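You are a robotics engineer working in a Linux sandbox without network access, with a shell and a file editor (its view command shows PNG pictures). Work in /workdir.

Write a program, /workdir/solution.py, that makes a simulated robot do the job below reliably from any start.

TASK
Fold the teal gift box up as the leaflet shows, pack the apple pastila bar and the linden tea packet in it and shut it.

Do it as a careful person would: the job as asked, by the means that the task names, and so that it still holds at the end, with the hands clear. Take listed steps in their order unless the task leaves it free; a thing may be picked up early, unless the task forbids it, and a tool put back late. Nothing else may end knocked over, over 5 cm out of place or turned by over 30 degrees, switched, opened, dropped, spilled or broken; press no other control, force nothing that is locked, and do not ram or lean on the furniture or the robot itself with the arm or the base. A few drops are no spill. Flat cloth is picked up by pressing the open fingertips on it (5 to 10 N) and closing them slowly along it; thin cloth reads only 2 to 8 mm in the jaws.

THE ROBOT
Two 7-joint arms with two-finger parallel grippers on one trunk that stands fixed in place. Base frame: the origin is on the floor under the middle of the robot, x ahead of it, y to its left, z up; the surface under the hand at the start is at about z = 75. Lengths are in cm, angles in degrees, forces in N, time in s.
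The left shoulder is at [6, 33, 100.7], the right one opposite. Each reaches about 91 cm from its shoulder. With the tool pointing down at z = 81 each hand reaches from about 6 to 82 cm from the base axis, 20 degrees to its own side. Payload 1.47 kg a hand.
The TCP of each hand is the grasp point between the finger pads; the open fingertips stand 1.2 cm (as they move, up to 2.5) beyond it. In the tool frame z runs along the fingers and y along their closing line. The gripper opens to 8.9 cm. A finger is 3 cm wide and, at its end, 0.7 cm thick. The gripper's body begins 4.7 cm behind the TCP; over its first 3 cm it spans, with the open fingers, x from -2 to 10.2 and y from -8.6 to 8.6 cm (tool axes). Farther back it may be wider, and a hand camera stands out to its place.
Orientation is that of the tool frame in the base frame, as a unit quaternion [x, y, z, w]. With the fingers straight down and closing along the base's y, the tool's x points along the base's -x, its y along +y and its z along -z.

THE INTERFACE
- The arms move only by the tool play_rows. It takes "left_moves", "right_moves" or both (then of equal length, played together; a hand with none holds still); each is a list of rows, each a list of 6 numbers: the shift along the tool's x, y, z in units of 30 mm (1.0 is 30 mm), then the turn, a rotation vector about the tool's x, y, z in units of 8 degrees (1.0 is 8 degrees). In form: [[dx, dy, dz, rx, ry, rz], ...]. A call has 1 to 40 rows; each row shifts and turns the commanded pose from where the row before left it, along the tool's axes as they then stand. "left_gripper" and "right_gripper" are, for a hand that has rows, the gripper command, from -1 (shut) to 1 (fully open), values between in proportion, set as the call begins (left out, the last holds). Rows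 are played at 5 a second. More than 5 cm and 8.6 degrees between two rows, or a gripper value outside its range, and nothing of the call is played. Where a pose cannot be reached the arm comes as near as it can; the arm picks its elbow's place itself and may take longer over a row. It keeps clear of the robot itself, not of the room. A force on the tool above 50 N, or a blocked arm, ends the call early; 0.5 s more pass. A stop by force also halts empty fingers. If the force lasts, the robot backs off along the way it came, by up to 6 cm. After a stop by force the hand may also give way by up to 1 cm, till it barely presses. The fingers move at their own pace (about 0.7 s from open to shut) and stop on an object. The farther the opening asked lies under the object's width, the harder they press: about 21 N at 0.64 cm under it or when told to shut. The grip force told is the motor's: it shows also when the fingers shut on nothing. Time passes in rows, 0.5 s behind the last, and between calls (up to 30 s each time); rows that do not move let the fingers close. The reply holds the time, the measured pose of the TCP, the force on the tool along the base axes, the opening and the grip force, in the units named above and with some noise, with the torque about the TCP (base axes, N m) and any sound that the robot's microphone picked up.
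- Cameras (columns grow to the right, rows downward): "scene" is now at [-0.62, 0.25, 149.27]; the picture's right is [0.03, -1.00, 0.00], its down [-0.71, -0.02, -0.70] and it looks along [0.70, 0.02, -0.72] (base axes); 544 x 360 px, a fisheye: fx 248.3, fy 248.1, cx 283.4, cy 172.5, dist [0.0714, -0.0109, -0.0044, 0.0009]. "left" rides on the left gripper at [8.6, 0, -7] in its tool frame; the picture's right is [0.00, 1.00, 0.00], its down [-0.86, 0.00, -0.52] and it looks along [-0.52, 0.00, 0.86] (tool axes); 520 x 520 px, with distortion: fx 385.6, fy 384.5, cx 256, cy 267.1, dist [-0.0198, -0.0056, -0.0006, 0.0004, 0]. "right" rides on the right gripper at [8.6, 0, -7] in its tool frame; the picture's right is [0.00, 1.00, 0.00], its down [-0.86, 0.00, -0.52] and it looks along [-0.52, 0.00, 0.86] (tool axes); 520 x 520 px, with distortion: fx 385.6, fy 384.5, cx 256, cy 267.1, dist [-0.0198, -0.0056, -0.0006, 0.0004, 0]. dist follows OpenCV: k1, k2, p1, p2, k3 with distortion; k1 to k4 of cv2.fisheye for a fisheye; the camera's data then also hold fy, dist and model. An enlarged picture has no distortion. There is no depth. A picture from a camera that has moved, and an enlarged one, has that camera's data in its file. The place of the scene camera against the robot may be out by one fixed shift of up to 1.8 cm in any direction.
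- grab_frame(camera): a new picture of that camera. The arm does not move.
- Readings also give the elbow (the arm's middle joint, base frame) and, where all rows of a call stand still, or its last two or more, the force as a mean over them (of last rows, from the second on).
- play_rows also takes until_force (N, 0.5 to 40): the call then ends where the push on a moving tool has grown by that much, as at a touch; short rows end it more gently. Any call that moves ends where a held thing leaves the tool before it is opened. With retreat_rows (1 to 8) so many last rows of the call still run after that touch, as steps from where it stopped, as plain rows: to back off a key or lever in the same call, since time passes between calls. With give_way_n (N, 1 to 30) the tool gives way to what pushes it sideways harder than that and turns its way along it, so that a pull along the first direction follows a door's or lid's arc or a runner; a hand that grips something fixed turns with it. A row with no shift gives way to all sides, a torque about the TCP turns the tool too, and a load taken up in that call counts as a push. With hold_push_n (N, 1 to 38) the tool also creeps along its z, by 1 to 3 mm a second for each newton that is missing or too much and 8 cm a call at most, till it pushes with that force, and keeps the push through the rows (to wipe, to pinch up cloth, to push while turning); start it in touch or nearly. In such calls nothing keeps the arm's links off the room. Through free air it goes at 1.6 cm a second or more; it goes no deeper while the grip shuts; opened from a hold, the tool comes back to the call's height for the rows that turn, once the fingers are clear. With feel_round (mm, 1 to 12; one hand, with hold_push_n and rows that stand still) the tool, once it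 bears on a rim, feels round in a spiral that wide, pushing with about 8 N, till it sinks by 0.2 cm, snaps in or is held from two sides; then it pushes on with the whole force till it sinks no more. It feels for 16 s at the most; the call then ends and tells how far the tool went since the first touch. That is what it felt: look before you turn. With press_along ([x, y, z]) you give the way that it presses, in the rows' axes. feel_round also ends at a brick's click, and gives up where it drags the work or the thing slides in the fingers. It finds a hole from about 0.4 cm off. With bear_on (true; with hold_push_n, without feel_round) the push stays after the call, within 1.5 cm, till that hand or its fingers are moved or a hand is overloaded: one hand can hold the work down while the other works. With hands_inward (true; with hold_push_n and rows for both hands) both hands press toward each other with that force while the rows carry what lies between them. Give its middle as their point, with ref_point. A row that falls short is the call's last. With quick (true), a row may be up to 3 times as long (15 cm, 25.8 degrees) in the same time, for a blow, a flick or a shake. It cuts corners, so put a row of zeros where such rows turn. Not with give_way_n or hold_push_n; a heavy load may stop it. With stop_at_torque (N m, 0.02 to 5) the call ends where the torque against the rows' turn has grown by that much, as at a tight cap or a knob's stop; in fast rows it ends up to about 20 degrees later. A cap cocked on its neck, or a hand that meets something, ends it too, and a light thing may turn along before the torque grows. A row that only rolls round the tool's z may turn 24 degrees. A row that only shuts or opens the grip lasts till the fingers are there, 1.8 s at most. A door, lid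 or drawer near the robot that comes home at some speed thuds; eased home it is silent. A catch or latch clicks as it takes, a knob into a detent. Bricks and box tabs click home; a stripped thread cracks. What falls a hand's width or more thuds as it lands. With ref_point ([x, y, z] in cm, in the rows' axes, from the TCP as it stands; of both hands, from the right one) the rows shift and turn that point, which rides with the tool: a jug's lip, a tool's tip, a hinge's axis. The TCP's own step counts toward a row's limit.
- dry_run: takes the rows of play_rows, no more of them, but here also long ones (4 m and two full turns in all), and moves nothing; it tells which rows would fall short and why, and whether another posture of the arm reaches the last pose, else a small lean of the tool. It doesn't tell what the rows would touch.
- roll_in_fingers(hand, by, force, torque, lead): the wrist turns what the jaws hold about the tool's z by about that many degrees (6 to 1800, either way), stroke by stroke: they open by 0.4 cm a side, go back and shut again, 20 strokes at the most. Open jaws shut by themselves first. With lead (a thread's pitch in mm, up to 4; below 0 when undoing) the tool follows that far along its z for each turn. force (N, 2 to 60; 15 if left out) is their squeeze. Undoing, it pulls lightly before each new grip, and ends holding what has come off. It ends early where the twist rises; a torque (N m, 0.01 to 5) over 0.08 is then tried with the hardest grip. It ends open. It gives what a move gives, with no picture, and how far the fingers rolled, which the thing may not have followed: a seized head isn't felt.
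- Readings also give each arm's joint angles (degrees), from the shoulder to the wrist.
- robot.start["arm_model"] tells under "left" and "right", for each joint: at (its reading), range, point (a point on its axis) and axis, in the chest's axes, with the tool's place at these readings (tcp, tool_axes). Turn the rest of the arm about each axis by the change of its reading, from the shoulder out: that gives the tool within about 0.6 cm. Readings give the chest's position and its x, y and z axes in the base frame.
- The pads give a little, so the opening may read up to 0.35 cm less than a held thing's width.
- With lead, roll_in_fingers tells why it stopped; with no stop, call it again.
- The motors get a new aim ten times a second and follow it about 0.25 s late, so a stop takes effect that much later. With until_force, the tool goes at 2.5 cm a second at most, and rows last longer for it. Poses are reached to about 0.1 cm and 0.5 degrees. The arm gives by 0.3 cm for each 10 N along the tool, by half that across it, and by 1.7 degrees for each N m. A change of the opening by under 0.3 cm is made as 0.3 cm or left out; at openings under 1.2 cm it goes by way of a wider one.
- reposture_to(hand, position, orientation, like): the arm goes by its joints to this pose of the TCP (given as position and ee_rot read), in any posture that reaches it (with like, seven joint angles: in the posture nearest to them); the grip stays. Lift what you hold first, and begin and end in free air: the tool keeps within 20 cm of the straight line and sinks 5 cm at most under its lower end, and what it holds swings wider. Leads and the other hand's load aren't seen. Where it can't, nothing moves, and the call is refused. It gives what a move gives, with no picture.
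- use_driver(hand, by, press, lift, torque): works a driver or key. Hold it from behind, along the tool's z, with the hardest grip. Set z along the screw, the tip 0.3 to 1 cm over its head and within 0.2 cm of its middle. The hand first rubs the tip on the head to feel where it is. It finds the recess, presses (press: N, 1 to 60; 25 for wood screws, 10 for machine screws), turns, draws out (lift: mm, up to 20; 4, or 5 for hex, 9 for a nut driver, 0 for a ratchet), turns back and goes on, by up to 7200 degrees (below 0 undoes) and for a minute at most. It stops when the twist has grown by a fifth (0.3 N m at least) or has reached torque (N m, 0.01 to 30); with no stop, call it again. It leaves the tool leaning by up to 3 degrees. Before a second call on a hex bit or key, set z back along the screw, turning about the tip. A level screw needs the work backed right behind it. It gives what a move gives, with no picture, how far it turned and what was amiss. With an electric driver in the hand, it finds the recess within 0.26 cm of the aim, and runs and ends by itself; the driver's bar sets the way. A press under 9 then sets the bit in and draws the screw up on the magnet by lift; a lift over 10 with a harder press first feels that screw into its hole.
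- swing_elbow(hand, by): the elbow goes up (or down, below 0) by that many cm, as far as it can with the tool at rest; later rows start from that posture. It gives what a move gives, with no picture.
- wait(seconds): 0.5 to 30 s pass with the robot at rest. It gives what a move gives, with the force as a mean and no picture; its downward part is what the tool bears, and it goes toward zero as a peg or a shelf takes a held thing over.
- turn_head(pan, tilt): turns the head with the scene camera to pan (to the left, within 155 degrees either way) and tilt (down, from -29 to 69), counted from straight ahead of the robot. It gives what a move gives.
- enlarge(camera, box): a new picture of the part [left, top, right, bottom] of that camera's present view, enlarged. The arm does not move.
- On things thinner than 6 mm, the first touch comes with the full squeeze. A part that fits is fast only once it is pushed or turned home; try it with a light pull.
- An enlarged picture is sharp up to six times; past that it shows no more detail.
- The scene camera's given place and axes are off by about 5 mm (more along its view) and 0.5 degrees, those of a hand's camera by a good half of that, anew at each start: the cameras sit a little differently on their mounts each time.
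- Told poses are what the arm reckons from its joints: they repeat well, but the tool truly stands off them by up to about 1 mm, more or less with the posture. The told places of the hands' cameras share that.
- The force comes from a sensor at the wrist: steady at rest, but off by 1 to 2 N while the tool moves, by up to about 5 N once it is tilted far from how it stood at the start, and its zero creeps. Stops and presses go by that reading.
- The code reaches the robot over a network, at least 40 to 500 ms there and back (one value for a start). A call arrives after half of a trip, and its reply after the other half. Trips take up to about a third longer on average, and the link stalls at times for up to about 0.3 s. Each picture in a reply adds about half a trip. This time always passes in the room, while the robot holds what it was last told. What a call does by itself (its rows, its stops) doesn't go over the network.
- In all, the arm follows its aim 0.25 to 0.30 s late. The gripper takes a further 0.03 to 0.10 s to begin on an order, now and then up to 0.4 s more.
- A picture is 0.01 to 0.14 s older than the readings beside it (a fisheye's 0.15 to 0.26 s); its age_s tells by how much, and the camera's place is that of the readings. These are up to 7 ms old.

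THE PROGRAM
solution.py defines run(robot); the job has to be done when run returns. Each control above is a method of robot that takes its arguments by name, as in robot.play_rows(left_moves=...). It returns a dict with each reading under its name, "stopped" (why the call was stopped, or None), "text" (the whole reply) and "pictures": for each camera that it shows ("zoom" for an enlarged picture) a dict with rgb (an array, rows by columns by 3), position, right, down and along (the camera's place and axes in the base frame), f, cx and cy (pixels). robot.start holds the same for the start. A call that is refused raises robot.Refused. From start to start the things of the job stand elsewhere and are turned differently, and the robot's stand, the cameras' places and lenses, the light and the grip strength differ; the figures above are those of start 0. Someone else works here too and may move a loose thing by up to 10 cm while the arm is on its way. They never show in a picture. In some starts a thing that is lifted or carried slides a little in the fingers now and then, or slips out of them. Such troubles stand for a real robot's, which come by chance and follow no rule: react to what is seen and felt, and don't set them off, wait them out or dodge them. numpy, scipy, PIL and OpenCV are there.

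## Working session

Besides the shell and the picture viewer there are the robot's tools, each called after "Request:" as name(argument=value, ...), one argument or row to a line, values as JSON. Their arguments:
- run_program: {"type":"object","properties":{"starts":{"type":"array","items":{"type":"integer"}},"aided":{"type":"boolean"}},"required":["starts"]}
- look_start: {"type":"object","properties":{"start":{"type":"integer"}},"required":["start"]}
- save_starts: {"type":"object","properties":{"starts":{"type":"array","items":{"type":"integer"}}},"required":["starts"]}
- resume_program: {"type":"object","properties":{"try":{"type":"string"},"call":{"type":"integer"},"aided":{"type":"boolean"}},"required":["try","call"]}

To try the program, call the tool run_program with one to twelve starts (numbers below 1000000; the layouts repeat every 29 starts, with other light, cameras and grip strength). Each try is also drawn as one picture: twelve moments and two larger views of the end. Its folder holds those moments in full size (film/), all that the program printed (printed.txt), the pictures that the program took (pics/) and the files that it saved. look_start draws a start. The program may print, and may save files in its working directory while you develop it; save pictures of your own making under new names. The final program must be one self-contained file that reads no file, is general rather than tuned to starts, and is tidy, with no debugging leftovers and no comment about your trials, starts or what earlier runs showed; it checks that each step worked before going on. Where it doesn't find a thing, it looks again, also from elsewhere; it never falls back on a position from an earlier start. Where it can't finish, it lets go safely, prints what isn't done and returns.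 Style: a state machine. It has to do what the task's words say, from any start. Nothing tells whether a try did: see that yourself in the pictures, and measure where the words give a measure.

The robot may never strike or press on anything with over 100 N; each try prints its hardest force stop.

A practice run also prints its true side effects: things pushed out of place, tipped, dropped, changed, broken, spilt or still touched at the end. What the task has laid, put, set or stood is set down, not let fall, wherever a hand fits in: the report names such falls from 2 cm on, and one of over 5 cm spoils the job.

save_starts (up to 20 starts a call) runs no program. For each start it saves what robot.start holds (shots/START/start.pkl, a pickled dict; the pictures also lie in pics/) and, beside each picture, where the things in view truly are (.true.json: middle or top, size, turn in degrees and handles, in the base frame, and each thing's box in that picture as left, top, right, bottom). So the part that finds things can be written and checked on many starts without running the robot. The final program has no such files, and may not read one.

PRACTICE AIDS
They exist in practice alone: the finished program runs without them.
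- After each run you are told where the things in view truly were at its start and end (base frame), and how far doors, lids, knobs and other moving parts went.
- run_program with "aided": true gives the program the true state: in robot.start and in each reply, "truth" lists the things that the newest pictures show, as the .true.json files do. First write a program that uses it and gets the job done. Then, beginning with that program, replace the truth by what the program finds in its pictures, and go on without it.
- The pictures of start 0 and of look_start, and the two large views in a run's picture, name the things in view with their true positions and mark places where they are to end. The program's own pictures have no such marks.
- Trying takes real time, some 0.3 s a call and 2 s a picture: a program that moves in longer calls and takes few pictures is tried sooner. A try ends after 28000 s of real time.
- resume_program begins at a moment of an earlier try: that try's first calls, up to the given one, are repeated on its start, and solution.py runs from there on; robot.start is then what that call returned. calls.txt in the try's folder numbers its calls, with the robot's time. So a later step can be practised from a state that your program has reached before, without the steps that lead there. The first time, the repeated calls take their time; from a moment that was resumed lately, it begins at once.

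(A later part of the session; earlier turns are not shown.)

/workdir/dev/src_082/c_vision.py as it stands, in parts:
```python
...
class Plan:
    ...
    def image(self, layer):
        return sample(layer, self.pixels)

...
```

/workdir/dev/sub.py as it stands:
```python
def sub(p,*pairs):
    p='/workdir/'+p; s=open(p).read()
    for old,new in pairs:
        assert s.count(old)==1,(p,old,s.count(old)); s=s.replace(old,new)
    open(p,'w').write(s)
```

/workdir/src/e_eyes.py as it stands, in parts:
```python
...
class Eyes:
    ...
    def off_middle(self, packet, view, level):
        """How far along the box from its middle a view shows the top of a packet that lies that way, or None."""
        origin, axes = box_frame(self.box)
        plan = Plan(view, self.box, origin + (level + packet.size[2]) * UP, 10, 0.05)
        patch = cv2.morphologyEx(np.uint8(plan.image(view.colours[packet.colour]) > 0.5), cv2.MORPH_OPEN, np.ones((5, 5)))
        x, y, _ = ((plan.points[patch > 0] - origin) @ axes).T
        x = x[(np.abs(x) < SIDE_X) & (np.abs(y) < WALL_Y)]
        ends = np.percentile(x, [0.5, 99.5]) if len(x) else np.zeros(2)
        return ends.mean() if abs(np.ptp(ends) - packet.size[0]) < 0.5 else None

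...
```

```bash
cd /workdir && cat src/g_bench.py; sed -n 1,250p src/h_job.py
```

```text
# ---------------------------------------------------------------- moves that the steps share

OVER_WALLS = 10.0  # the height at which fingertips carry a packet over the box
THINNEST = 0.12  # jaws that are open by less hold nothing


class Workbench:
    """Moves round the box. Poses are in the box frame unless said otherwise."""

    def __init__(self, robot):
        self.arms = Arms(robot)
        self.eyes = Eyes(self.arms)
        self.troubles = (Failed, robot.Refused)
        self.held = {}  # the packet in a hand

    @property
    def box(self):
        return self.eyes.box

    def in_base(self, pose):
        return compose(box_frame(self.box), pose)

    def in_box(self, points):
        origin, axes = box_frame(self.box)
        return (points - origin) @ axes

    def aim(self, hand):
        return relative(box_frame(self.box), self.arms.aim[hand])

    def where(self, hand, local=fingertip()):
        position, axes = self.arms.pose(hand)
        return self.in_box(position + axes @ local)

    def force(self, hand):
        return self.arms.force(hand) @ box_frame(self.box)[1]

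    def look(self, folds=None, slack=8):
        """Brings the model in step with the box, which has to be about where it was left."""
        expected = self.box
        state, share, view = self.eyes.estimate(expected, folds or {}, slack)
        if share < 0.4:
            raise Failed("the box does not look as it should")
        self.eyes.box = state
        if apart(state, expected) > 3:
            raise Failed("the box is not where it was left")
        return view

    def move(self, hand, *way, **options):
        return self.arms.play({hand: [self.in_base(pose) for pose in way]}, **options)

    def travel(self, hand, pose, width=None, **options):
        self.arms.travel({hand: self.in_base(pose)}, width, **options)

    def roll(self, hand, point, axis, angle, **options):
        """Turns a hand, with what it holds, about an axis."""
        steps = np.linspace(0, angle, int(abs(angle) / 6) + 2)[1:]
        self.move(hand, *[turned(self.aim(hand), point, axis, a) for a in steps], **options)

    def withdraw(self, hand, by):
        self.arms.shift(hand, -by * self.arms.aim[hand][1][:, 2])

    def release(self, hand, width=3.5, by=7):
        self.arms.grip([hand], width)
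        self.withdraw(hand, by)

    def park(self, *hands):
        self.arms.travel({hand: parked(hand, self.box) for hand in hands})

    def reachable(self, hand, leans, pose_for):
        """The first of some leans with which a hand gets to a pose."""
        for lean in leans:
            if self.arms.reaches(hand, self.in_base(pose_for(lean))):
                return lean
        raise Failed(f"the box is out of the {hand} hand's reach")

    def check_grip(self, hand, least, most, thing):
        if not least <= self.arms.width(hand) <= most:
            raise Failed(f"the {hand} hand, {self.arms.width(hand):.1f} cm open, does not hold the {thing}")

    def reach(self, hand, thing, *way):
        """Moves a hand close by a thing that it is not meant to touch."""
        if self.move(hand, *way, step=2, until_force=10):
            raise Failed(f"a finger ran into the {thing}")

    def take_card(self, hand, pose, width, thing):
        """Comes to a standing piece of card along the fingers, looks once more, and grips it."""
        self.travel(hand, shifted(backed(pose, 5), 2 * UP), width)
        self.look()
        self.reach(hand, "box", backed(pose, 5), pose)
        self.arms.grip([hand], 0)
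        self.check_grip(hand, THINNEST, 0.8, thing)

    def take_front_wall(self, hand, x, lean, camera, angle=None, height=3.9):
        """Grips the front wall as a handle, and turns it to an angle if one is given."""
        self.take_card(hand, on_front_wall(x, self.box["front"], lean, camera, height), 4, "front wall")
        if angle is not None:
            self.move(hand, on_front_wall(x, angle, lean, camera, height), still=1)
            self.box["front"] = angle
        self.look({"front": self.box["front"]}, 3)

    def carry_box(self, hand, *stops):
        """Slides the box over the table by the wall that a hand holds."""
        grip, states = self.aim(hand), glide(self.box, *stops)
        try:
            self.arms.play({hand: [compose(box_frame(state), grip) for state in states]}, still=2, carrying=True)
        finally:
            position, axes = compose(self.arms.pose(hand), relative(grip, (np.zeros(3), np.eye(3))))
            self.box.update(x=position[0], y=position[1], yaw=np.degrees(np.arctan2(axes[1, 0], axes[0, 0])))
        self.check_grip(hand, THINNEST, 0.8, "front wall")

    def feel(self, hand, direction, force, stride, thing):
        """Steps along a direction till the hand pushes that way with about a force."""
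        for _ in range(8):
            felt = -self.force(hand) @ direction
            if felt > 0.8 * force:
                return
            step = stride if felt < 0.4 * force else 0.05 * (force - felt)
            self.move(hand, shifted(self.aim(hand), step * direction), step=0.2, still=2)
        raise Failed(f"{thing} was not felt")

    def hold_down(self, hand, pose, force):
        """Presses on the floor of the box from a pose just over it, and stays pressing."""
        self.move(hand, pose, step=2)
        self.arms.press(hand, force, bear_on=True)
        if self.force(hand)[2] < force / 3:
            raise Failed("the floor of the box is not held down")

    # -------- packets

    @staticmethod
    def grasp_pose(packet):
        """The pose, in the base frame, for taking a packet by its long sides."""
        along = spin(UP, wrap(packet.yaw, 180))[:, 0]
        return posed(packet.place + 0.55 * UP, leaning((0, 0), along), fingertip(packet.size[1]))

    def pick(self, packet):
        """Takes a packet up, and tells with which hand."""
        hand, width = LEFT if packet.place[1] > 0 else RIGHT, packet.size[1]
        for _ in range(4):
            expected = packet.place
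            self.arms.travel({hand: shifted(self.grasp_pose(packet), 9 * UP)}, FULL_WIDTH, still=2)
            if not self.eyes.find_packet(packet, self.eyes.from_hand(hand), expected, 20):
                view = self.eyes.view_from_above(hand, expected, distance=36)
                if not self.eyes.find_packet(packet, view, expected, 25):
                    raise Failed(f"the {packet.name} is not where it was")
            elif np.linalg.norm(packet.place - expected) < 1.5:
                break
        grasp = self.grasp_pose(packet)
        self.arms.travel({hand: shifted(grasp, 8 * UP)}, width + 2.5)
        if self.arms.play({hand: [grasp]}, step=1, until_force=6):
            raise Failed(f"a finger met something beside the {packet.name}")
        self.arms.grip([hand], width - 0.35)
        self.held[hand] = packet
        self.arms.play({hand: [shifted(grasp, 1.5 * UP)]}, step=1, still=1, carrying=True)
        self.check_packet(hand)
        return hand

    def holds_packet(self, hand):
        return hand in self.held and -0.25 < self.arms.width(hand) - self.held[hand].size[1] < 0.4

    def check_packet(self, hand):
        if not self.holds_packet(hand):
            raise Failed(f"the {hand} hand does not hold the {self.held[hand].name}")

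    def lower(self, hand, level):
        """Lowers a packet till it touches, and tells whether it has come down to a level over the table."""
        tip = fingertip(self.arms.width(hand))
        goal = shifted(self.arms.aim[hand], (level + 0.05 - self.where(hand, tip)[2]) * UP)
        self.arms.play({hand: [goal]}, step=0.25, until_force=4)
        return self.where(hand, tip)[2] < level + 2.5

    def leave_packet(self, hand):
        self.release(hand, self.held.pop(hand).size[1] + 1, 13)

    def let_go(self):
        """Puts back what a hand holds, frees both hands and takes them out of the way."""
        for hand in SIDE:
            self.arms.aim[hand] = self.arms.pose(hand)
        for hand in sorted(SIDE, key=lambda hand: -self.where(hand)[2]):
            try:
                if self.holds_packet(hand):
                    self.arms.shift(hand, (OVER_WALLS - self.where(hand)[2]) * UP)
                    self.arms.travel({hand: shifted(self.grasp_pose(self.held[hand]), 9 * UP)})
                    self.lower(hand, 0)
                    self.leave_packet(hand)
                self.held.pop(hand, None)
                if np.linalg.norm(self.arms.aim[hand][0] - parked(hand, self.box)[0]) > 3:
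                    width = self.arms.width(hand)
                    self.release(hand, max(width + 2, 7) if width > THINNEST else 0, 9)
                    self.arms.shift(hand, max(0, 20 - self.where(hand)[2]) * UP)
                    self.park(hand)
            except self.troubles as trouble:
                print(f"The {hand} hand is not clear: {trouble}.")


# ---------------------------------------------------------------- the job

State = namedtuple("State", "doing tries resume unsure")
ANY_ANGLE = range(0, 101, 5)
FRONT_LOOSE = {"front": ANY_ANGLE}
BACK_LOOSE = {"front": range(60, 101, 5), "back": ANY_ANGLE, "lid": range(-45, 6, 5)}
LID_LOOSE = {"lid": range(-45, 96, 5), **dict.fromkeys([("wing", 1), ("wing", -1), "tuck"], ANY_ANGLE)}

# For each state: what it does, how often it is tried, the state to go on from after trouble in it,
# and the folds that such trouble leaves at unknown angles.
STATES = {
    "survey": State("finding the box", 4, "survey", {}),
    "make_room": State("making room round the box", 8, "make_room", {}),
    "raise_front": State("raising the front wall", 5, "raise_front", FRONT_LOOSE),
    "crease_front": State("creasing the front wall", 4, "raise_front", FRONT_LOOSE),
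    "raise_back": State("raising the back wall", 4, "raise_back", BACK_LOOSE),
    "crease_back": State("creasing the back wall", 4, "raise_back", BACK_LOOSE),
    "fold_ears": State("folding the ears in", 5, "fold_ears", {"front": range(60, 101, 5)}),
    "lock_sides": State("rolling the side walls over into their slots", 5, "lock_sides",
                        {(panel, s): ANY_ANGLE for panel in ("outer", "top", "inner") for s in HAND}),
    "pack": State("packing the tea and the bar", 10, "pack", {}),
    "crease_wings": State("creasing the lid's wings", 4, "crease_wings", LID_LOOSE),
    "shut_lid": State("shutting the lid", 3, "crease_wings", LID_LOOSE),
    "press_lid": State("pressing the lid home", 4, "press_lid", LID_LOOSE),
}


class Job(Workbench):
    """The state machine. Each state does one step, checks it, and gives the state that follows."""

    def __init__(self, robot):
        super().__init__(robot)
        self.tea = Packet("linden tea packet", "yellow", (8.5, 5.2, 1.8))
        self.bar = Packet("apple pastila bar", "red", (11.0, 4.0, 1.8))
        self.table_edge = None
        self.side = 1  # the lid first swings to the robot's left (1) or right (-1)
        self.walls_up, self.eared, self.locked, self.packed = False, [], [], []
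        self.broken_off, self.failures = None, Counter()

    def run(self, state="survey"):
        while state:
            try:
                state = self.enter(state)
            except self.troubles as trouble:
                state = self.break_off(state, trouble)

    def enter(self, state):
        return getattr(self, state)()

    def break_off(self, state, trouble):
        """Lets go after trouble, and gives up a step that has been tried too often."""
        if state != "recover":
            self.broken_off = state
        step = STATES[self.broken_off]
        print(f"Trouble in {step.doing}: {trouble}.")
        self.let_go()
        self.failures[step.doing] += 1
        if self.failures[step.doing] < step.tries:
            return "survey" if self.broken_off == "survey" else "recover"
        undone = [other.doing for other in STATES.values()]
        print("Not done: " + ", ".join(undone[undone.index(step.doing):]) + ".")
        return None

    def recover(self):
        """Looks at the box afresh, and sees that no packet has come into the way."""
        step = STATES[self.broken_off]
        self.box["floor"] = 0
        state, share, _ = self.eyes.estimate(self.box, step.unsure)
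        if share > 0.55:
            self.eyes.box = state
        else:
            self.eyes.find_box(step.unsure)
        if len(self.locked) < 2:
            self.clear_packets()
        return step.resume

    @property
    def carrier(self):
        """The hand that takes the box by its front wall."""
        return HAND[-self.side]

    @property
    def helper(self):
        return HAND[self.side]

    def way_aside(self):
        """Back from the leaflet, then round till the lid points to the helper's side."""
        x = max(44, self.table_edge + 9.5)
        return (x, self.box["y"], self.box["yaw"]), (x, -8 * self.side, 90 - 90 * self.side)

    def last_stop(self):
        """Between the arms, with the lid toward the robot."""
        return max(48, self.table_edge + 8), 0, 90

    def stands_at(self, stop):
        return apart(self.box, dict(zip(("x", "y", "yaw"), stop))) < 4

    # -------- getting ready

    def survey(self):
        self.arms.travel({hand: parked(hand, self.box) for hand in SIDE}, FULL_WIDTH)
        self.eyes.find_box({})
        self.eyes.calibrate(LEFT if self.box["y"] > 0 else RIGHT)
        self.table_edge = self.eyes.find_table_edge()
        return "make_room"

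    def make_room(self):
        self.clear_packets()
        return "raise_front"

    def clear_packets(self):
        """Moves each packet that the box or a hand would sweep over to a free place."""
        if not self.walls_up:
            self.side = 1 if cos_sin(self.box["yaw"])[0] > 0 else -1
        for packet in (self.tea, self.bar):
            self.eyes.seek_packet(packet)
            plan, top = self.eyes.map_table()
            room = self.clearance(plan, packet)
            if room[tuple(plan.cells(packet.place)[::-1])] < 1:
                self.move_packet(packet, self.free_place(plan, top, room > 3, packet))

    def clearance(self, plan, packet):
        """For each cell of a plan, the gap between a packet there and all that has yet to be swept over."""
        unswept = np.ones(plan.points.shape[:2], np.uint8)
        first = [self.box, *([] if self.walls_up else glide(self.box, *self.way_aside()))]
        second = glide(first[-1], self.last_stop())
        for state in first:
            for outline in outlines(state):
                cv2.fillConvexPoly(unswept, plan.cells(outline), 0)
        for state in second:
            cv2.circle(unswept, plan.cells(box_frame(state)[0]).tolist(), 23, 0, -1)
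        for state, lane in ((first[-1], 41 * EY), (second[-1], 35 * EX), (second[-1], -35 * EX)):
            origin, axes = box_frame(state)
            cv2.line(unswept, plan.cells(origin).tolist(), plan.cells(origin + axes @ lane).tolist(), 0, 7)
        return cv2.distanceTransform(unswept, cv2.DIST_L2, 5) - packet.radius

    def free_place(self, plan, top, aside, packet):
        """The nearest place for a packet that is aside, on bare table and within easy reach."""
        cv2.circle(top, plan.cells(packet.place).tolist(), int(packet.radius) + 3, 1, -1)
        bare = cv2.distanceTransform(top, cv2.DIST_L2, 5) > packet.radius + 2
        shoulder = self.arms.chains[LEFT if packet.place[1] > 0 else RIGHT].points[0]
        free = aside & bare & (np.abs(np.linalg.norm((plan.points - shoulder)[..., :2], axis=2) - 50) < 15)
        if not free.any():
            raise Failed(f"there is no free place for the {packet.name}")
        return min(plan.points[free], key=lambda point: np.linalg.norm(point - packet.place))

    def move_packet(self, packet, goal):
        hand = self.pick(packet)
        self.arms.play({hand: [shifted(self.arms.aim[hand], goal - packet.place)]}, step=2.5, still=1, carrying=True)
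        self.check_packet(hand)
        self.lower(hand, 0)
        self.leave_packet(hand)
        packet.place = goal
        self.park(hand)

    # -------- the front and back walls

    def raise_front(self):
        """One hand holds the floor down; the other lifts the front wall by its edge and grips it."""
        side, hand = self.side, self.carrier
        x, camera = -2.5 * side, side * EX
        self.look()
        if cos_sin(self.box["yaw"])[1] > -0.3:
            spot, facing, leans = (x, 0.5, 1.3), camera, [(0, 45), (-30 * side, 45)]
        else:
            spot, facing, leans = (-6 * side, 1.5, 1.3), EY, [(-30 * side, 14), (-40 * side, 0), (-50 * side, 0)]
        lean = self.reachable(self.helper, leans, lambda lean: posed(spot, leaning(lean, facing)))
        hold = posed(spot, leaning(lean, facing))
        self.travel(self.helper, shifted(hold, 6 * UP), 0)
        self.look()
        self.hold_down(self.helper, hold, 35)
        self.look()

        lean = self.reachable(hand, (0, 15, 30, 40), lambda lean: by_front_edge(x, lean, camera))
        by_edge = partial(by_front_edge, x, lean, camera)
        for _ in range(3):
            if self.box["front"] < 16:
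                self.lift_edge(hand, by_edge)
                self.look({"front": range(0, 46, 3)})
        angle = self.box["front"]
        if angle < 16:
            raise Failed("the front wall's edge does not come up")

        self.travel(hand, by_edge(angle, -2, gap=1), 3.5)
        self.move(hand, by_edge(angle, 1.3, gap=0.8), step=1.5)
        self.move(hand, *[by_edge(a, np.interp(a, (20, 60), (1.3, 0.9))) for a in np.linspace(angle, 88, 10)], step=0.5)
        grip = on_front_wall(x, 90, -side * lean, camera)
        self.move(hand, shifted(grip, 1.4 * EY), step=0.5, still=1)
        self.move(hand, grip, width=0, step=0.3, still=4)
        self.check_grip(hand, THINNEST, 0.8, "front wall")
        self.withdraw(self.helper, 10)
        self.park(self.helper)
        self.arms.shift(hand, 0.04 * self.force(hand)[2] * UP)
        self.look({"front": 90})
        return "crease_front"

    def lift_edge(self, hand, by_edge):
        """Presses a pad against the front wall's edge, drags that up by friction, and lets it go."""
        push, width = 20, 6
        self.travel(hand, by_edge(drop=-4, gap=0.8, width=width), width)
        self.move(hand, by_edge(drop=-0.2, gap=0.8, width=width), step=2, still=2)
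        self.feel(hand, -UP, 4, 0.2, "the table")
        stages = np.linspace(self.box["front"], 46, 4)
        for start, end in zip(stages, stages[1:]):
            self.feel(hand, EY, push, 0.4, "the edge of the front wall")
            arc = [FRONT_HEIGHT * (ray(-EY, a) - ray(-EY, start)) for a in np.linspace(start, end, 11)[1:]]
            self.move(hand, *[shifted(self.aim(hand), step) for step in arc], still=2)
            if -self.force(hand)[1] < 3:
                break
            push *= 0.8
        self.move(hand, shifted(self.aim(hand), -1.5 * EY), by_edge(drop=-4.6, gap=1, width=width), step=1, still=1)

    def crease_front(self):
        """Draws the blank aside and folds its front wall far over, so that it springs back to nearly upright."""
        hand = self.carrier
        self.carry_box(hand, *self.way_aside())
        self.look({"front": 90})
        self.roll(hand, FRONT_HINGE, EX, -64)
        self.arms.wait(10)
        self.roll(hand, FRONT_HINGE, EX, 72)
        self.release(hand, 4, 6)
        self.look({"front": 80, ("front ear", 1): -8, ("front ear", -1): -8})
        if self.box["front"] < 68:
            raise Failed("the front wall does not stay up")
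        return "raise_back"

    def raise_back(self):
        """Tips the blank to get a finger under its far end, and swings that up."""
        hand, holder, camera = self.helper, self.carrier, self.side * EX
        rest, lying = self.box["front"], self.box["back"] < 30

        def scoop(y, z):
            return by_pad((0, y, z), EY, 52, camera, 6)

        def swing(radius, angle):
            return scoop(*(BACK_HINGE + radius * ray(EY, angle))[1:])

        self.take_front_wall(holder, 0, 0, camera, 90)
        if not self.stands_at(self.way_aside()[-1]):
            self.carry_box(holder, *self.way_aside())
            self.look()
        self.travel(hand, scoop(34, 5), 6)
        angle = self.tip_blank(holder, rest - 38) if self.box["back"] < 10 else 90
        if lying:
            self.move(hand, scoop(32, 1), scoop(25, 1), step=1.5)
        self.roll(holder, FRONT_HINGE, EX, angle - rest, still=2)
        self.box.update(floor=0, front=rest)
        self.release(holder, 4, 5)
```

```bash
cd /workdir && sed -n 250,580p src/h_job.py; cat dev/shim.py; cat dev/sol_dev.py; cat dev/lint.py
```

```text
        self.release(holder, 4, 5)
        hold = posed((0, -1.7, 1.4), leaning((0, -16), -EY))
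        self.travel(holder, backed(shifted(hold, EY), 9), 2.5)
        self.reach(holder, "front wall", shifted(hold, EY))
        self.hold_down(holder, hold, 22)
        if lying:
            self.move(hand, *sweep(swing, (19.3, 0), (19.3, 96), (19.3, 45)), swing(28, 40), step=2)
            self.box["back"] = 40
        self.eyes.doubts = {"back": 2, "lid": 2}
        self.look({"back": range(0, 91, 4), "front": rest, "lid": self.box["lid"]})
        if self.box["back"] < 25:
            raise Failed("the back wall did not come up")
        return "crease_back"

    def tip_blank(self, hand, angle):
        """Turns the front wall outward till its crease has lifted the blank's far end; tells the wall's angle."""
        turned_to = 90
        for _ in range(5):
            self.roll(hand, FRONT_HINGE, EX, turned_to - angle, still=2)
            self.box["floor"] = 6
            self.look({"floor": range(15), "front": angle + 8}, 4)
            if 3.5 < self.box["floor"] < 7.5:
                return angle
            turned_to, angle = angle, angle + self.box["floor"] - 5.5
        raise Failed("the blank does not tip")

    def crease_back(self):
        """Pushes the back wall far over with shut fingers, while the other hand holds the floor."""
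        hand, holder, rest = self.helper, self.carrier, self.box["back"] + self.box["lid"] * 0.7
        push = partial(behind_back_wall, camera=self.side * EX)
        self.arms.grip([hand], 0)
        self.move(hand, push(28, rest - 6, 65), push(20, rest - 6, 65), step=2)
        self.move(hand, *sweep(push, (20, rest - 6, 65), (20, 82, 60), (4.8, 84, 50), (4.8, 155, 45)), step=1.5)
        self.arms.wait(10)
        self.move(hand, *sweep(push, (4.8, 155, 45), (4.8, 70, 48)), step=1.5)
        self.move(hand, push(15, 15, 55), push(22, 22, 45))
        self.park(hand)
        self.withdraw(holder, 12)
        self.box.update(back=78, lid=-25)
        self.look({"back": range(40, 91, 4), "lid": range(-45, 1, 5), "front": self.box["front"],
                   ("back ear", 1): -8, ("back ear", -1): -8})
        if self.box["back"] < 65:
            raise Failed("the back wall does not stay up")
        self.walls_up = True
        return "fold_ears"

    def centre_box(self):
        """Brings the box to its last stop, unless it stands there."""
        if self.stands_at(self.last_stop()):
            return
        hand, front = self.carrier, self.box["front"]
        self.take_front_wall(hand, 0, 0, self.side * EX, height=5.4 if self.packed else 3.9)
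        self.carry_box(hand, self.last_stop())
        self.release(hand, 4, 8)
        self.park(hand)
        loose = {} if self.locked else {"front": front, "back": self.box["back"]}
        self.look({**loose, "lid": self.box["lid"]}, 5)

    # -------- the ears and the side walls

    def hold_by_front(self, side, angle=None):
        """The hand of one side holds the box by that end of its front wall."""
        self.take_front_wall(HAND[side], 4.5 * side, 18 * side, side * EX, angle)

    def fold_ears(self):
        """One hand holds the box; the other pushes the two ears of its own side in."""
        side = -self.side if self.eared else self.side
        hand, holder = HAND[side], HAND[-side]
        ears = {-1: ("front ear", side), 1: ("back ear", side)}
        self.centre_box()
        rest = self.box["front"]
        self.hold_by_front(-side, 88)
        self.arms.shift(holder, -0.6 * UP)
        for end in ears:
            push = [by_ear(side, end, *spot) for spot in
                    ((3.2, -1, 48), (2.2, 1, 48), (0.4, 3, 44), (-1.8, 3.6, 30), (-3, 3.1, 27))]
            self.travel(hand, by_ear(side, end, 9, -3, 48, 8), 0)
            self.move(hand, by_ear(side, end, 8, -3, 48), by_ear(side, end, 3.5, -3, 48), step=2)
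            self.move(hand, *push, step=1)
            self.arms.wait(3)
            self.move(hand, by_ear(side, end, -1.8, 3.6, 27), by_ear(side, end, 0.5, 3.2, 40),
                      by_ear(side, end, 4, 3, 48), by_ear(side, end, 7, 3, 48, 6), step=1.5)
        self.arms.shift(hand, 5 * UP)
        self.release(holder, 3, 8)
        view = self.look({"front": rest, "back": self.box["back"], **dict.fromkeys(ears.values(), 89)})
        if any(agreement(view, {**self.box, ears[-1]: angle}, [ears[-1]]) > 0.6 for angle in range(-15, 46, 10)):
            raise Failed("an ear still sticks out")
        self.eared.append(side)
        return "fold_ears" if len(self.eared) < 2 else "lock_sides"

    def lock_sides(self):
        """One hand holds the box; the other folds the double wall of its own side and locks it."""
        side = self.side if self.locked else -self.side
        self.centre_box()
        self.travel(HAND[side], posed((20 * side, 0, 12), leaning((20 * side, 0), -EY)))
        if self.locked:
            self.hold_by_front(-side)
        else:
            self.take_card(HAND[-side], posed((-8.5 * side, 0.3, 2.9), leaning((0, 0), -EY)), 3, "ears")
            self.look({"front": self.box["front"]})
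        self.bend_side(side)
        self.roll_side_in(side)
        self.click_side(side)
        self.locked.append(side)
        self.arms.clicks, self.eyes.doubts = 0, {}
        self.box.update({("outer", side): 89, ("top", side): 93, ("inner", side): 87})
        if len(self.locked) == 2:
            self.park(LEFT, RIGHT)
        self.box.update(front=89, back=89)
        self.look({"lid": self.box["lid"]}, 2)
        return "lock_sides" if len(self.locked) < 2 else "pack"

    def bend_side(self, side):
        """Tips the box to get a finger under a side wall, swings that up and bends its top over."""
        hand, holder, out = HAND[side], HAND[-side], side * EX

        def scoop(point):
            return by_pad(point, out, 52, -EY, SCOOP_WIDTH)

        self.roll(holder, -SIDE_X * out, -side * EY, 8, still=2)
        self.travel(hand, scoop(25 * out + 4 * UP), SCOOP_WIDTH)
        self.move(hand, scoop(25 * out + UP), scoop(19.3 * out + UP), step=1.5)
        self.roll(holder, -SIDE_X * out, -side * EY, -8)
        self.move(hand, *[scoop(SIDE_X * out + HALF_CARD * UP + 10.5 * ray(out, a)) for a in np.linspace(5, 90, 14)],
                  step=1.5)
        self.move(hand, *[scoop(8.5 * out + 6.95 * UP + 4.2 * ray(out, a)) for a in np.linspace(90, 165, 11)], step=1)
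        self.move(hand, *[scoop(x * out + z * UP) for x, z in ((7, 10), (12, 10.5), (21, 10))], step=2)

    def roll_side_in(self, side):
        """Rolls a side wall over its ears with the jaws astride it, squeezes it and drags its tabs down."""
        hand, out = HAND[side], side * EX

        def astride(x, z, lean, width=3.5):
            axes = leaning(lean * out, -EY)
            return posed(x * out + z * UP, axes, pad_tip(axes, out, width))

        self.move(hand, astride(21, 5, 52), width=3.5, still=2)
        self.move(hand, astride(17, 4.6, 52), astride(12, 5.3, 52), step=1.5)
        self.move(hand, astride(10, 5.6, 52), astride(9.2, 5.6, 45), astride(9.1, 5.5, 28), astride(9.1, 5.3, 12),
                  step=0.4, turn=3, still=2)
        if not self.locked:
            self.square_walls(HAND[-side])
        self.move(hand, astride(9.1, 5, 0), astride(9.1, 2.8, 0), astride(9.05, 1, 0), step=0.4, turn=3, still=2)
        self.release(HAND[-side], 3, 8)
        for width in (2.4, 1.5, 0):
            self.move(hand, astride(9.05, 1, 0, max(width, 1)), width=width, step=0.3, still=4)
        self.check_grip(hand, 0.7, 1.3, "folded side wall")
        self.arms.press(hand, 30)
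        self.arms.shift(hand, 0.03 * (self.force(hand)[2] - 10) * UP)
        self.release(hand, 3, 7)

    def square_walls(self, hand):
        """Drags the clamped ears down, which draws the front and back walls upright."""
        for _ in range(8):
            self.arms.shift(hand, -min(0.9, self.where(hand)[2] - 0.7) * UP)
            if self.where(hand)[2] < 1 or self.force(hand)[2] > 38:
                break
        self.arms.shift(hand, 0.05 * (self.force(hand)[2] - 8) * UP)

    def click_side(self, side):
        """Presses on top of a side wall, till both its tabs have clicked into their slots."""
        hand = HAND[side]
        for y in (0, 2.8, -2.8):
            pose = posed((8.3 * side, y, 7), leaning((0, 0), -EY))
            self.move(hand, shifted(pose, UP), width=0, still=3)
            self.move(hand, pose)
            self.arms.press(hand, 36, 12)
            self.withdraw(hand, 4)
            if self.arms.clicks >= 2:
                return
        raise Failed("the side wall's tabs did not click in")

    # -------- packing

    def pack(self):
        """Lays the tea across the floor, or the bar along the box on top of it."""
        packet = self.bar if self.packed else self.tea
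        level = 2 * HALF_CARD + sum(other.size[2] for other in self.packed)
        self.look()
        self.centre_box()
        self.eyes.seek_packet(packet)
        if not self.lies_in_box(packet):
            if np.all(np.abs(self.in_box(packet.place)[:2]) < (SIDE_X, WALL_Y)):
                packet.place = packet.place + level * UP
            self.lay_in_box(self.pick(packet), packet, level)
        self.packed.append(packet)
        return "pack" if len(self.packed) < 2 else "crease_wings"

    def lies_in_box(self, packet):
        """Whether a packet lies in the box and leaves room for the lid's flaps."""
        x, y, _ = self.in_box(packet.corners(*packet.place, packet.yaw)).T
        return np.abs(x).max() < 6.25 and -4.9 < y.min() and y.max() < 5.9

    def lay_in_box(self, hand, packet, level):
        side = SIDE[hand]
        axes = leaning((0, 0), -EY if packet is self.tea else side * EX)
        middle = np.array([0, 0.2, 0])

        def holding(point):
            return posed(point, axes, fingertip(packet.size[1]))

        if abs(self.where(hand)[0]) > 16:
            self.travel(hand, holding((20 * side, 0, 2.5)), carrying=True)
            self.look()
        self.move(hand, shifted(self.aim(hand), (OVER_WALLS - self.where(hand)[2]) * UP), carrying=True)
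        self.travel(hand, holding(middle + OVER_WALLS * UP), still=2, carrying=True)
        self.check_packet(hand)
        self.move(hand, holding(middle + OVER_WALLS * UP - self.slide_in_fingers(hand) * axes[:, 0]), carrying=True)
        if packet is self.bar:
            error = self.eyes.off_middle(packet, self.look(), OVER_WALLS - 0.55) or 0
            self.move(hand, shifted(self.aim(hand), -error * EX), carrying=True)
        if not self.lower(hand, level):
            raise Failed(f"the {packet.name} did not go down into the box")
        still_held = self.holds_packet(hand)
        self.leave_packet(hand)
        packet.place = self.in_base((middle + level * UP, axes))[0]
        seen = self.eyes.find_packet(packet, self.eyes.from_hand(hand), packet.place, 14)
        self.park(hand)
        error = self.eyes.off_middle(packet, self.look(), level)
        if error is not None:
            packet.place += (error - self.in_box(packet.place)[0]) * box_frame(self.box)[1][:, 0]
        if not (self.lies_in_box(packet) if seen else still_held):
            raise Failed(f"the {packet.name} does not lie well in the box")

    def slide_in_fingers(self, hand):
        """How far the middle of a packet lies from the fingers that hold it, toward the hand's camera."""
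        packet, (position, axes) = self.held[hand], self.arms.pose(hand)
        centre = position + axes @ fingertip(packet.size[1]) - 0.55 * UP
        found = match_packet(self.eyes.from_hand(hand), self.box, packet, centre, 10)
        return 0 if found is None else (found[:2] - centre[:2]) @ axes[:2, 0]

    # -------- the lid

    @property
    def lid(self):
        """The lid's angle, counted from level and wide open."""
        return self.box["back"] + self.box["lid"]

    def crease_wings(self):
        """The hands take turns to hold the lid and to crease a wing; the left one then holds the lid up."""
        self.look({"lid": self.box["lid"]})
        self.centre_box()
        lid = self.lid
        self.take_card(LEFT, on_lid_corner(lid), 4, "lid")
        self.crease_wing(-1, lid)
        self.release(LEFT, 4, 8)
        self.crease_wing(1, lid)
        self.unpinch(-1, lid)
        self.move(LEFT, *sweep(partial(wing_pinch, 1), (lid, 4.8, 0.45, 0.6), (115, 4.8, 0.45, 0.6)), still=2)
        self.look({"lid": 112 - self.box["back"]}, 2)
        return "shut_lid"

    def crease_wing(self, side, lid):
        """Grips a wing and bends it up, then pushes it over and pinches it flat on the lid."""
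        hand, fold = HAND[side], self.box["wing", side]
        grip, pinch = partial(wing_grip, side, lid), partial(wing_pinch, side, lid)
        if fold < 50:
            self.take_card(hand, grip(fold), 5, "lid's wing")
            self.move(hand, *sweep(grip, fold, 100), still=2)
            self.move(hand, *sweep(grip, 100, 58), still=1)
            self.release(hand, 3, 7)
        self.travel(hand, shifted(pinch(17), 6 * ray(EY, lid)), PINCH_WIDTH)
        self.move(hand, pinch(14, 2.5), step=2)
        self.move(hand, pinch(10, 2.5), pinch(7.5), pinch(4.8), step=0.7, still=1)
        self.move(hand, pinch(4.8, 0.45, 0.6), width=0, step=0.7, still=3)
        self.check_grip(hand, 0.5, 1.2, "folded wing")
        self.box["wing", side] = 172

    def unpinch(self, side, lid):
        self.move(HAND[side], wing_pinch(side, lid, 5.2), width=PINCH_WIDTH, step=0.7, still=2)
        self.move(HAND[side], wing_pinch(side, lid, 20), step=1.5)
        self.box["wing", side] = 103

    def shut_lid(self):
        """Creases the tuck flap, and keeps it folded while the lid comes down."""
        lid = self.lid
        above = shifted(behind_tuck(lid, -35, 4), 5 * UP)
        self.move(RIGHT, wing_pinch(-1, lid, 20, width=0), width=0)
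        self.travel(RIGHT, shifted(above, -14 * EX))
        self.move(RIGHT, above, behind_tuck(lid, -35, 4))
        self.move(RIGHT, *[behind_tuck(lid, a, 3.8) for a in np.linspace(-20, 120, 17)], step=1, still=2)
        self.move(RIGHT, *[behind_tuck(lid, a, 4.2) for a in np.linspace(120, 30, 9)], step=1.5)
        self.move(RIGHT, backed(astride_tuck(lid, 122), 5), step=1.5)
        self.arms.grip([RIGHT], SADDLE_WIDTH)
        self.move(RIGHT, astride_tuck(lid, 100), step=0.6, still=2)

        self.unpinch(1, lid)
        self.travel(LEFT, shifted(backstop(3), 16 * EX + 3 * UP), 0)
        self.move(LEFT, backstop(3))
        self.move(LEFT, backstop(0), step=1)
        self.move(RIGHT, astride_tuck(lid, 122), step=0.6, still=2)
        self.move(RIGHT, *[astride_tuck(a, 122) for a in np.linspace(lid, 157, 13)], step=0.6, turn=4, still=1)
        self.move(RIGHT, *[astride_tuck(157 + 6 * t, 122, 35 * t) for t in np.linspace(0, 1, 6)], step=0.6, turn=6)
        self.move(RIGHT, *[astride_tuck(163 + 17 * t, 122, 35 + 30 * t) for t in np.linspace(0, 1, 6)],
                  step=0.5, turn=6, still=3)
        self.arms.shift(RIGHT, 4 * UP)
        self.move(LEFT, backstop(3), shifted(backstop(3), 16 * EX + 6 * UP))
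        self.park(LEFT, RIGHT)
        self.box.update({("wing", 1): 95, ("wing", -1): 95, "tuck": 80, "lid": 85})
        self.look({"lid": range(40, 96, 5)})
        if self.lid < 160:
            raise Failed("the lid's flaps did not go into the box")
        return "press_lid"

    def press_lid(self):
        if self.lid < 160:
            return "crease_wings"
        self.travel(RIGHT, posed((0, -3.5, 12), leaning((-10, 0), -EX)), 0)
        self.move(RIGHT, shifted(self.aim(RIGHT), -3 * UP), step=1, still=1)
        self.arms.press(RIGHT, 15, 15)
        self.withdraw(RIGHT, 8)
        self.park(RIGHT)
        self.box.update(tuck=90, lid=90)
        self.look({"lid": range(40, 96, 5)})
        if self.lid < 172:
            raise Failed("the lid does not stay shut")
        print("The box is folded, packed and shut.")
        return None


def run(robot):
    Job(robot).run()
"""dev wrapper: logs truth, numbers calls, pickles the job at each state"""
import glob,pickle,sys,os,time
SRC=''.join(open(f).read() for f in sorted(glob.glob('/workdir/src/?_*.py')))
exec(compile(SRC,'main.py','exec'))
np.set_printoptions(precision=2,suppress=True,linewidth=220)
NAMES={'front':'front wall','back':'back wall','lid':'lid','tuck':'tuck flap'}
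for s_,n_ in((1,'right'),(-1,'left')):
    for k_,v_ in(('front ear','front ear'),('back ear','back ear'),('outer','outer wall'),('top','wall top'),('inner','inner wall'),('wing','lid wing')): NAMES[k_,s_]=n_+' '+v_
def short(k): return {'floor':'tilt','front':'F','back':'B','lid':'lid','tuck':'T'}[k] if isinstance(k,str) else ('R' if k[1]>0 else 'L')+''.join(w[0] for w in k[0].split())
class Proxy:
    def __init__(s,robot,n=0):
        s.r=robot; s.n=n; s.Refused=robot.Refused; s.truth={}; s.seen=[]; s.pics=[]
        s.start=dict(robot.start)
        if 'arm_model' not in s.start: s.start['arm_model']=pickle.load(open('/workdir/shots/5/start.pkl','rb'))['arm_model']
        s.note(s.start)
    def note(s,r):
        T=r.get('truth') or []
        if r.get('pictures'):
            s.seen=[t['name'].replace('teal gift box ','') for t in T]; s.truth.update(zip(s.seen,T))
        if r.get('stopped') and 'as was asked' not in r['text']: print(f'[{s.n} stop: {r["stopped"][11:70] if "left the tool" not in r["stopped"] else "left tool"}]',end=' ')
        for l in r['text'].split('\n'):
            if 'out of reach' in l: print(f'[{s.n} {l[:16]}{l[56:150]}]',end=' ')
        if r.get('heard'): print(f'[{s.n} heard {r["heard"]}]',end=' ')
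    def __getattr__(s,k):
        def f(**a):
            s.n+=1; r=getattr(s.r,k)(**a); s.note(r); s.last=r; return r
        return f
    def state(s):
        if 'teal gift box' not in s.seen: return None
        b=s.truth['teal gift box']; c=np.array(b['centre'][:2]); yaw=b['yaw']; A=[(0,0)]; P=[c]
        for n,l in {'front wall':(0,-5.4),'back wall':(0,5.4),'right outer wall':(8.83,0),'left outer wall':(-8.83,0)}.items():
            if n in s.seen: A.append(l); P.append(s.truth[n]['pivot'][:2])
        if len(A)>2:
            A=np.array(A,float); P=np.array(P); a=A-A.mean(0); p=P-P.mean(0)
            y2=np.degrees(np.arctan2((a[:,0]*p[:,1]-a[:,1]*p[:,0]).sum(),(a*p).sum())); yaw+=np.clip(wrap(y2-yaw),-.5,.5)
            c=P.mean(0)-spin(UP,yaw)[:2,:2]@A.mean(0)
        return {'x':c[0],'y':c[1],'yaw':yaw,'tilt':b['tilt'],**{k:s.truth[n]['now'] for k,n in NAMES.items() if n in s.seen}}
class Stop(Exception): pass
_estimate=Eyes.estimate
def estimate(s,guess,folds,slack=8):
    px=s.arms.robot; st,ag,v=r=_estimate(s,guess,folds,slack)
    if not isinstance(px,Proxy): return r
    T=px.state(); Dev.looks.append((px.n,dict(px.last['pictures']['zoom']),dict(guess),(folds,slack),dict(st),T))
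    if T:
        e=spin(UP,T['yaw'])[:2,:2].T@[st['x']-T['x'],st['y']-T['y']]; ey=wrap(st['yaw']-T['yaw'])
        out=[f"{short(k)}{st[k]:.0f}/{T[k]:.0f}" for k in NAMES if k in T and (abs(st[k]-T[k])>(3.5 if k in folds else 14))]
        if T['tilt']>1 or st['floor']: out.append(f"tilt{st['floor']:.1f}/{T['tilt']}")
        if np.abs(e).max()>.28 or abs(ey)>.9: out.append(f"e{e[0]:.2f},{e[1]:.2f},{ey:.1f}")
        if apart(st,guess)>1: out.append(f"moved{apart(st,guess):.1f}")
        if out or ag<.6: print(f"<{px.n} a{ag:.2f}",*out,end='> ')
    else: print(f"<{px.n} a{ag:.2f}",*[f"{short(k)}{st[k]:.0f}" for k in folds],end='> ')
    return r
Eyes.estimate=estimate
class Dev(Job):
    stop=None; looks=[]; extra=[]; cheat=False
    def enter(s,state):
        px=s.arms.robot; s.arms.robot=None; s.arms.reading={k:v for k,v in s.arms.reading.items() if k not in('pictures','truth')}
        pickle.dump((state,px.n,s.__dict__),open(f'job_{px.n:03d}_{state}.pkl','wb')); s.arms.robot=px
        print(f'\n#{px.n} {state} F{s.box["front"]:.0f} B{s.box["back"]:.0f} L{s.box["lid"]:.0f}:',end=' ',flush=True)
        if state==s.stop: raise Stop
        return super().enter(state)
    def look(s,folds=None,slack=8):
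        v=super().look(folds,slack)
        for k,a in (folds or {}).items():
            if k[0]=='back ear' and a==89: s.eyes.from_hand(HAND[k[1]]); Dev.extra.append((s.arms.robot.n,'ear',k,s.arms.robot.last['pictures'][HAND[k[1]]],s.arms.pose(HAND[k[1]]),dict(s.box)))
        return v
    def true_packet(s,p):
        px=s.arms.robot
        for n in px.seen:
            if p.name==n: return px.truth[n]
    def slide_in_fingers(s,hand):
        d=super().slide_in_fingers(hand); p=s.held[hand]; t=s.true_packet(p); pos,ax=s.arms.pose(hand)
        Dev.extra.append((s.arms.robot.n,'hand',p.name,s.arms.robot.last['pictures'][hand],(pos,ax),dict(s.box),t))
        print(f'slide {d:.2f}',*([((np.array(t['centre'])-pos)@ax).round(2),t.get('tilt')] if t else []),end=' '); return d
    def lies_in_box(s,p):
        r=super().lies_in_box(p); t=s.true_packet(p)
        print(f'{p.colour} at',s.in_box(p.place).round(1),*(['true',s.in_box(np.array(t['centre'])).round(1),t.get('tilt')] if t else []),r,end=' '); return r
    def check_grip(s,hand,least,most,thing):
        if thing[:6]=='folded': print(f"w{s.arms.width(hand)}",end=' ')
        super().check_grip(hand,least,most,thing)
    def peek(s,tag='',hands=()):
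        rims=np.concatenate(outlines(s.box)); s.eyes.zoom((rims.min(0)+rims.max(0))/2,25); T=s.arms.robot.state()
        if T:
            e=spin(UP,T['yaw'])[:2,:2].T@[T['x']-s.box['x'],T['y']-s.box['y']]
            print(f"({tag} d{e[0]:.1f},{e[1]:.1f},{wrap(T['yaw']-s.box['yaw']):.0f}",*[f"{short(k)}{T[k]:.0f}" for k in [*NAMES] if k in T and abs(T[k])>1.5 and (len(s.locked)<2 or k in('lid','tuck',('wing',1),('wing',-1)))],f"t{T['tilt']}"*(T['tilt']>0),*[f"{h[0]}{s.force(h).round(0)}" for h in hands],end=') ')
def dev_run(robot,resume=None,stop=None,cls=Dev,cheat=False):
    open('main.py','w').write(SRC); t0=time.time(); cls.stop=stop; cls.cheat=cheat
    px=Proxy(robot); job=cls(px); state='survey'
    if resume:
        class U(pickle.Unpickler):
            def find_class(s,m,n): return globals()[n] if n in('Arms','Eyes','Chain','View','Packet') else super().find_class(m,n)
        state,px.n,job.__dict__=U(open(glob.glob('/workdir/runs/'+resume)[0],'rb')).load(); job.arms.robot=px
    try: job.run(state)
    except Stop: pass
    finally: pickle.dump(Dev.looks,open('looks.pkl','wb')); pickle.dump(Dev.extra,open('extra.pkl','wb')); print(f'real {time.time()-t0:.0f}s')
    return job
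def dev_job(robot,resume,n,cls=Dev):
    px=Proxy(robot); job=cls(px)
    class U(pickle.Unpickler):
        def find_class(s,m,n): return globals()[n] if n in('Arms','Eyes','Chain','View','Packet') else super().find_class(m,n)
    _,_,job.__dict__=U(open(glob.glob('/workdir/runs/'+resume)[0],'rb')).load(); job.arms.robot=px; px.n=n
    job.arms.call('wait',seconds=.5); job.arms.aim={h:job.arms.pose(h) for h in SIDE}
    job.peek('start'); T=px.state(); job.box.update({k:v for k,v in T.items() if k!='tilt'}); return job
import sys; sys.path.insert(0,'/workdir/dev')
from shim import *
def run(robot):
    dev_run(robot)
import ast,sys,builtins,glob
src=''.join(open(f).read() for f in sorted(glob.glob('/workdir/src/?_*.py'))); t=ast.parse(src)
defined=set(dir(builtins)); attrs=set(); used=set(); uattrs=set()
for n in ast.walk(t):
    if isinstance(n,(ast.FunctionDef,ast.ClassDef)): defined.add(n.name); attrs.add(n.name)
    elif isinstance(n,ast.arg): defined.add(n.arg)
    elif isinstance(n,ast.alias): defined.add(n.asname or n.name)
    elif isinstance(n,ast.ExceptHandler) and n.name: defined.add(n.name)
    elif isinstance(n,ast.Name): (defined if isinstance(n.ctx,ast.Store) else used).add(n.id)
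    elif isinstance(n,ast.Attribute):
        if isinstance(n.ctx,ast.Store): attrs.add(n.attr)
        elif ast.unparse(n.value) in('self','self.arms','self.eyes'): uattrs.add(n.attr)
        else: used.add('.'+n.attr)
print('undefined',{u for u in used if u[0]!='.'}-defined, uattrs-attrs)
print('unused',{d for d in defined-set(dir(builtins)) if d not in used and d not in uattrs and '.'+d not in used and f'"{d}"' not in src})
print('long',[i+1 for i,l in enumerate(src.split('\n')) if len(l)>120],len(src.split('\n')))
```

```bash
cd /workdir && python - <<'E'
import sys; sys.path.insert(0,'dev')
from sub import sub
sub('src/e_eyes.py',("""        patch = cv2.morphologyEx(np.uint8(plan.image(view.colours[packet.colour]) > 0.5), cv2.MORPH_OPEN, np.ones((5, 5)))
""","""        coloured = np.uint8(plan.image(view.colours[packet.colour]) > 0.5)
        patch = cv2.morphologyEx(coloured, cv2.MORPH_OPEN, np.ones((5, 5)))
"""))
E
python dev/lint.py; cp dev/sol_dev.py solution.py; cp -r src dev/src_084; nproc
```

```text
undefined set() set()
unused {'_'}
long [] 1643
2
```

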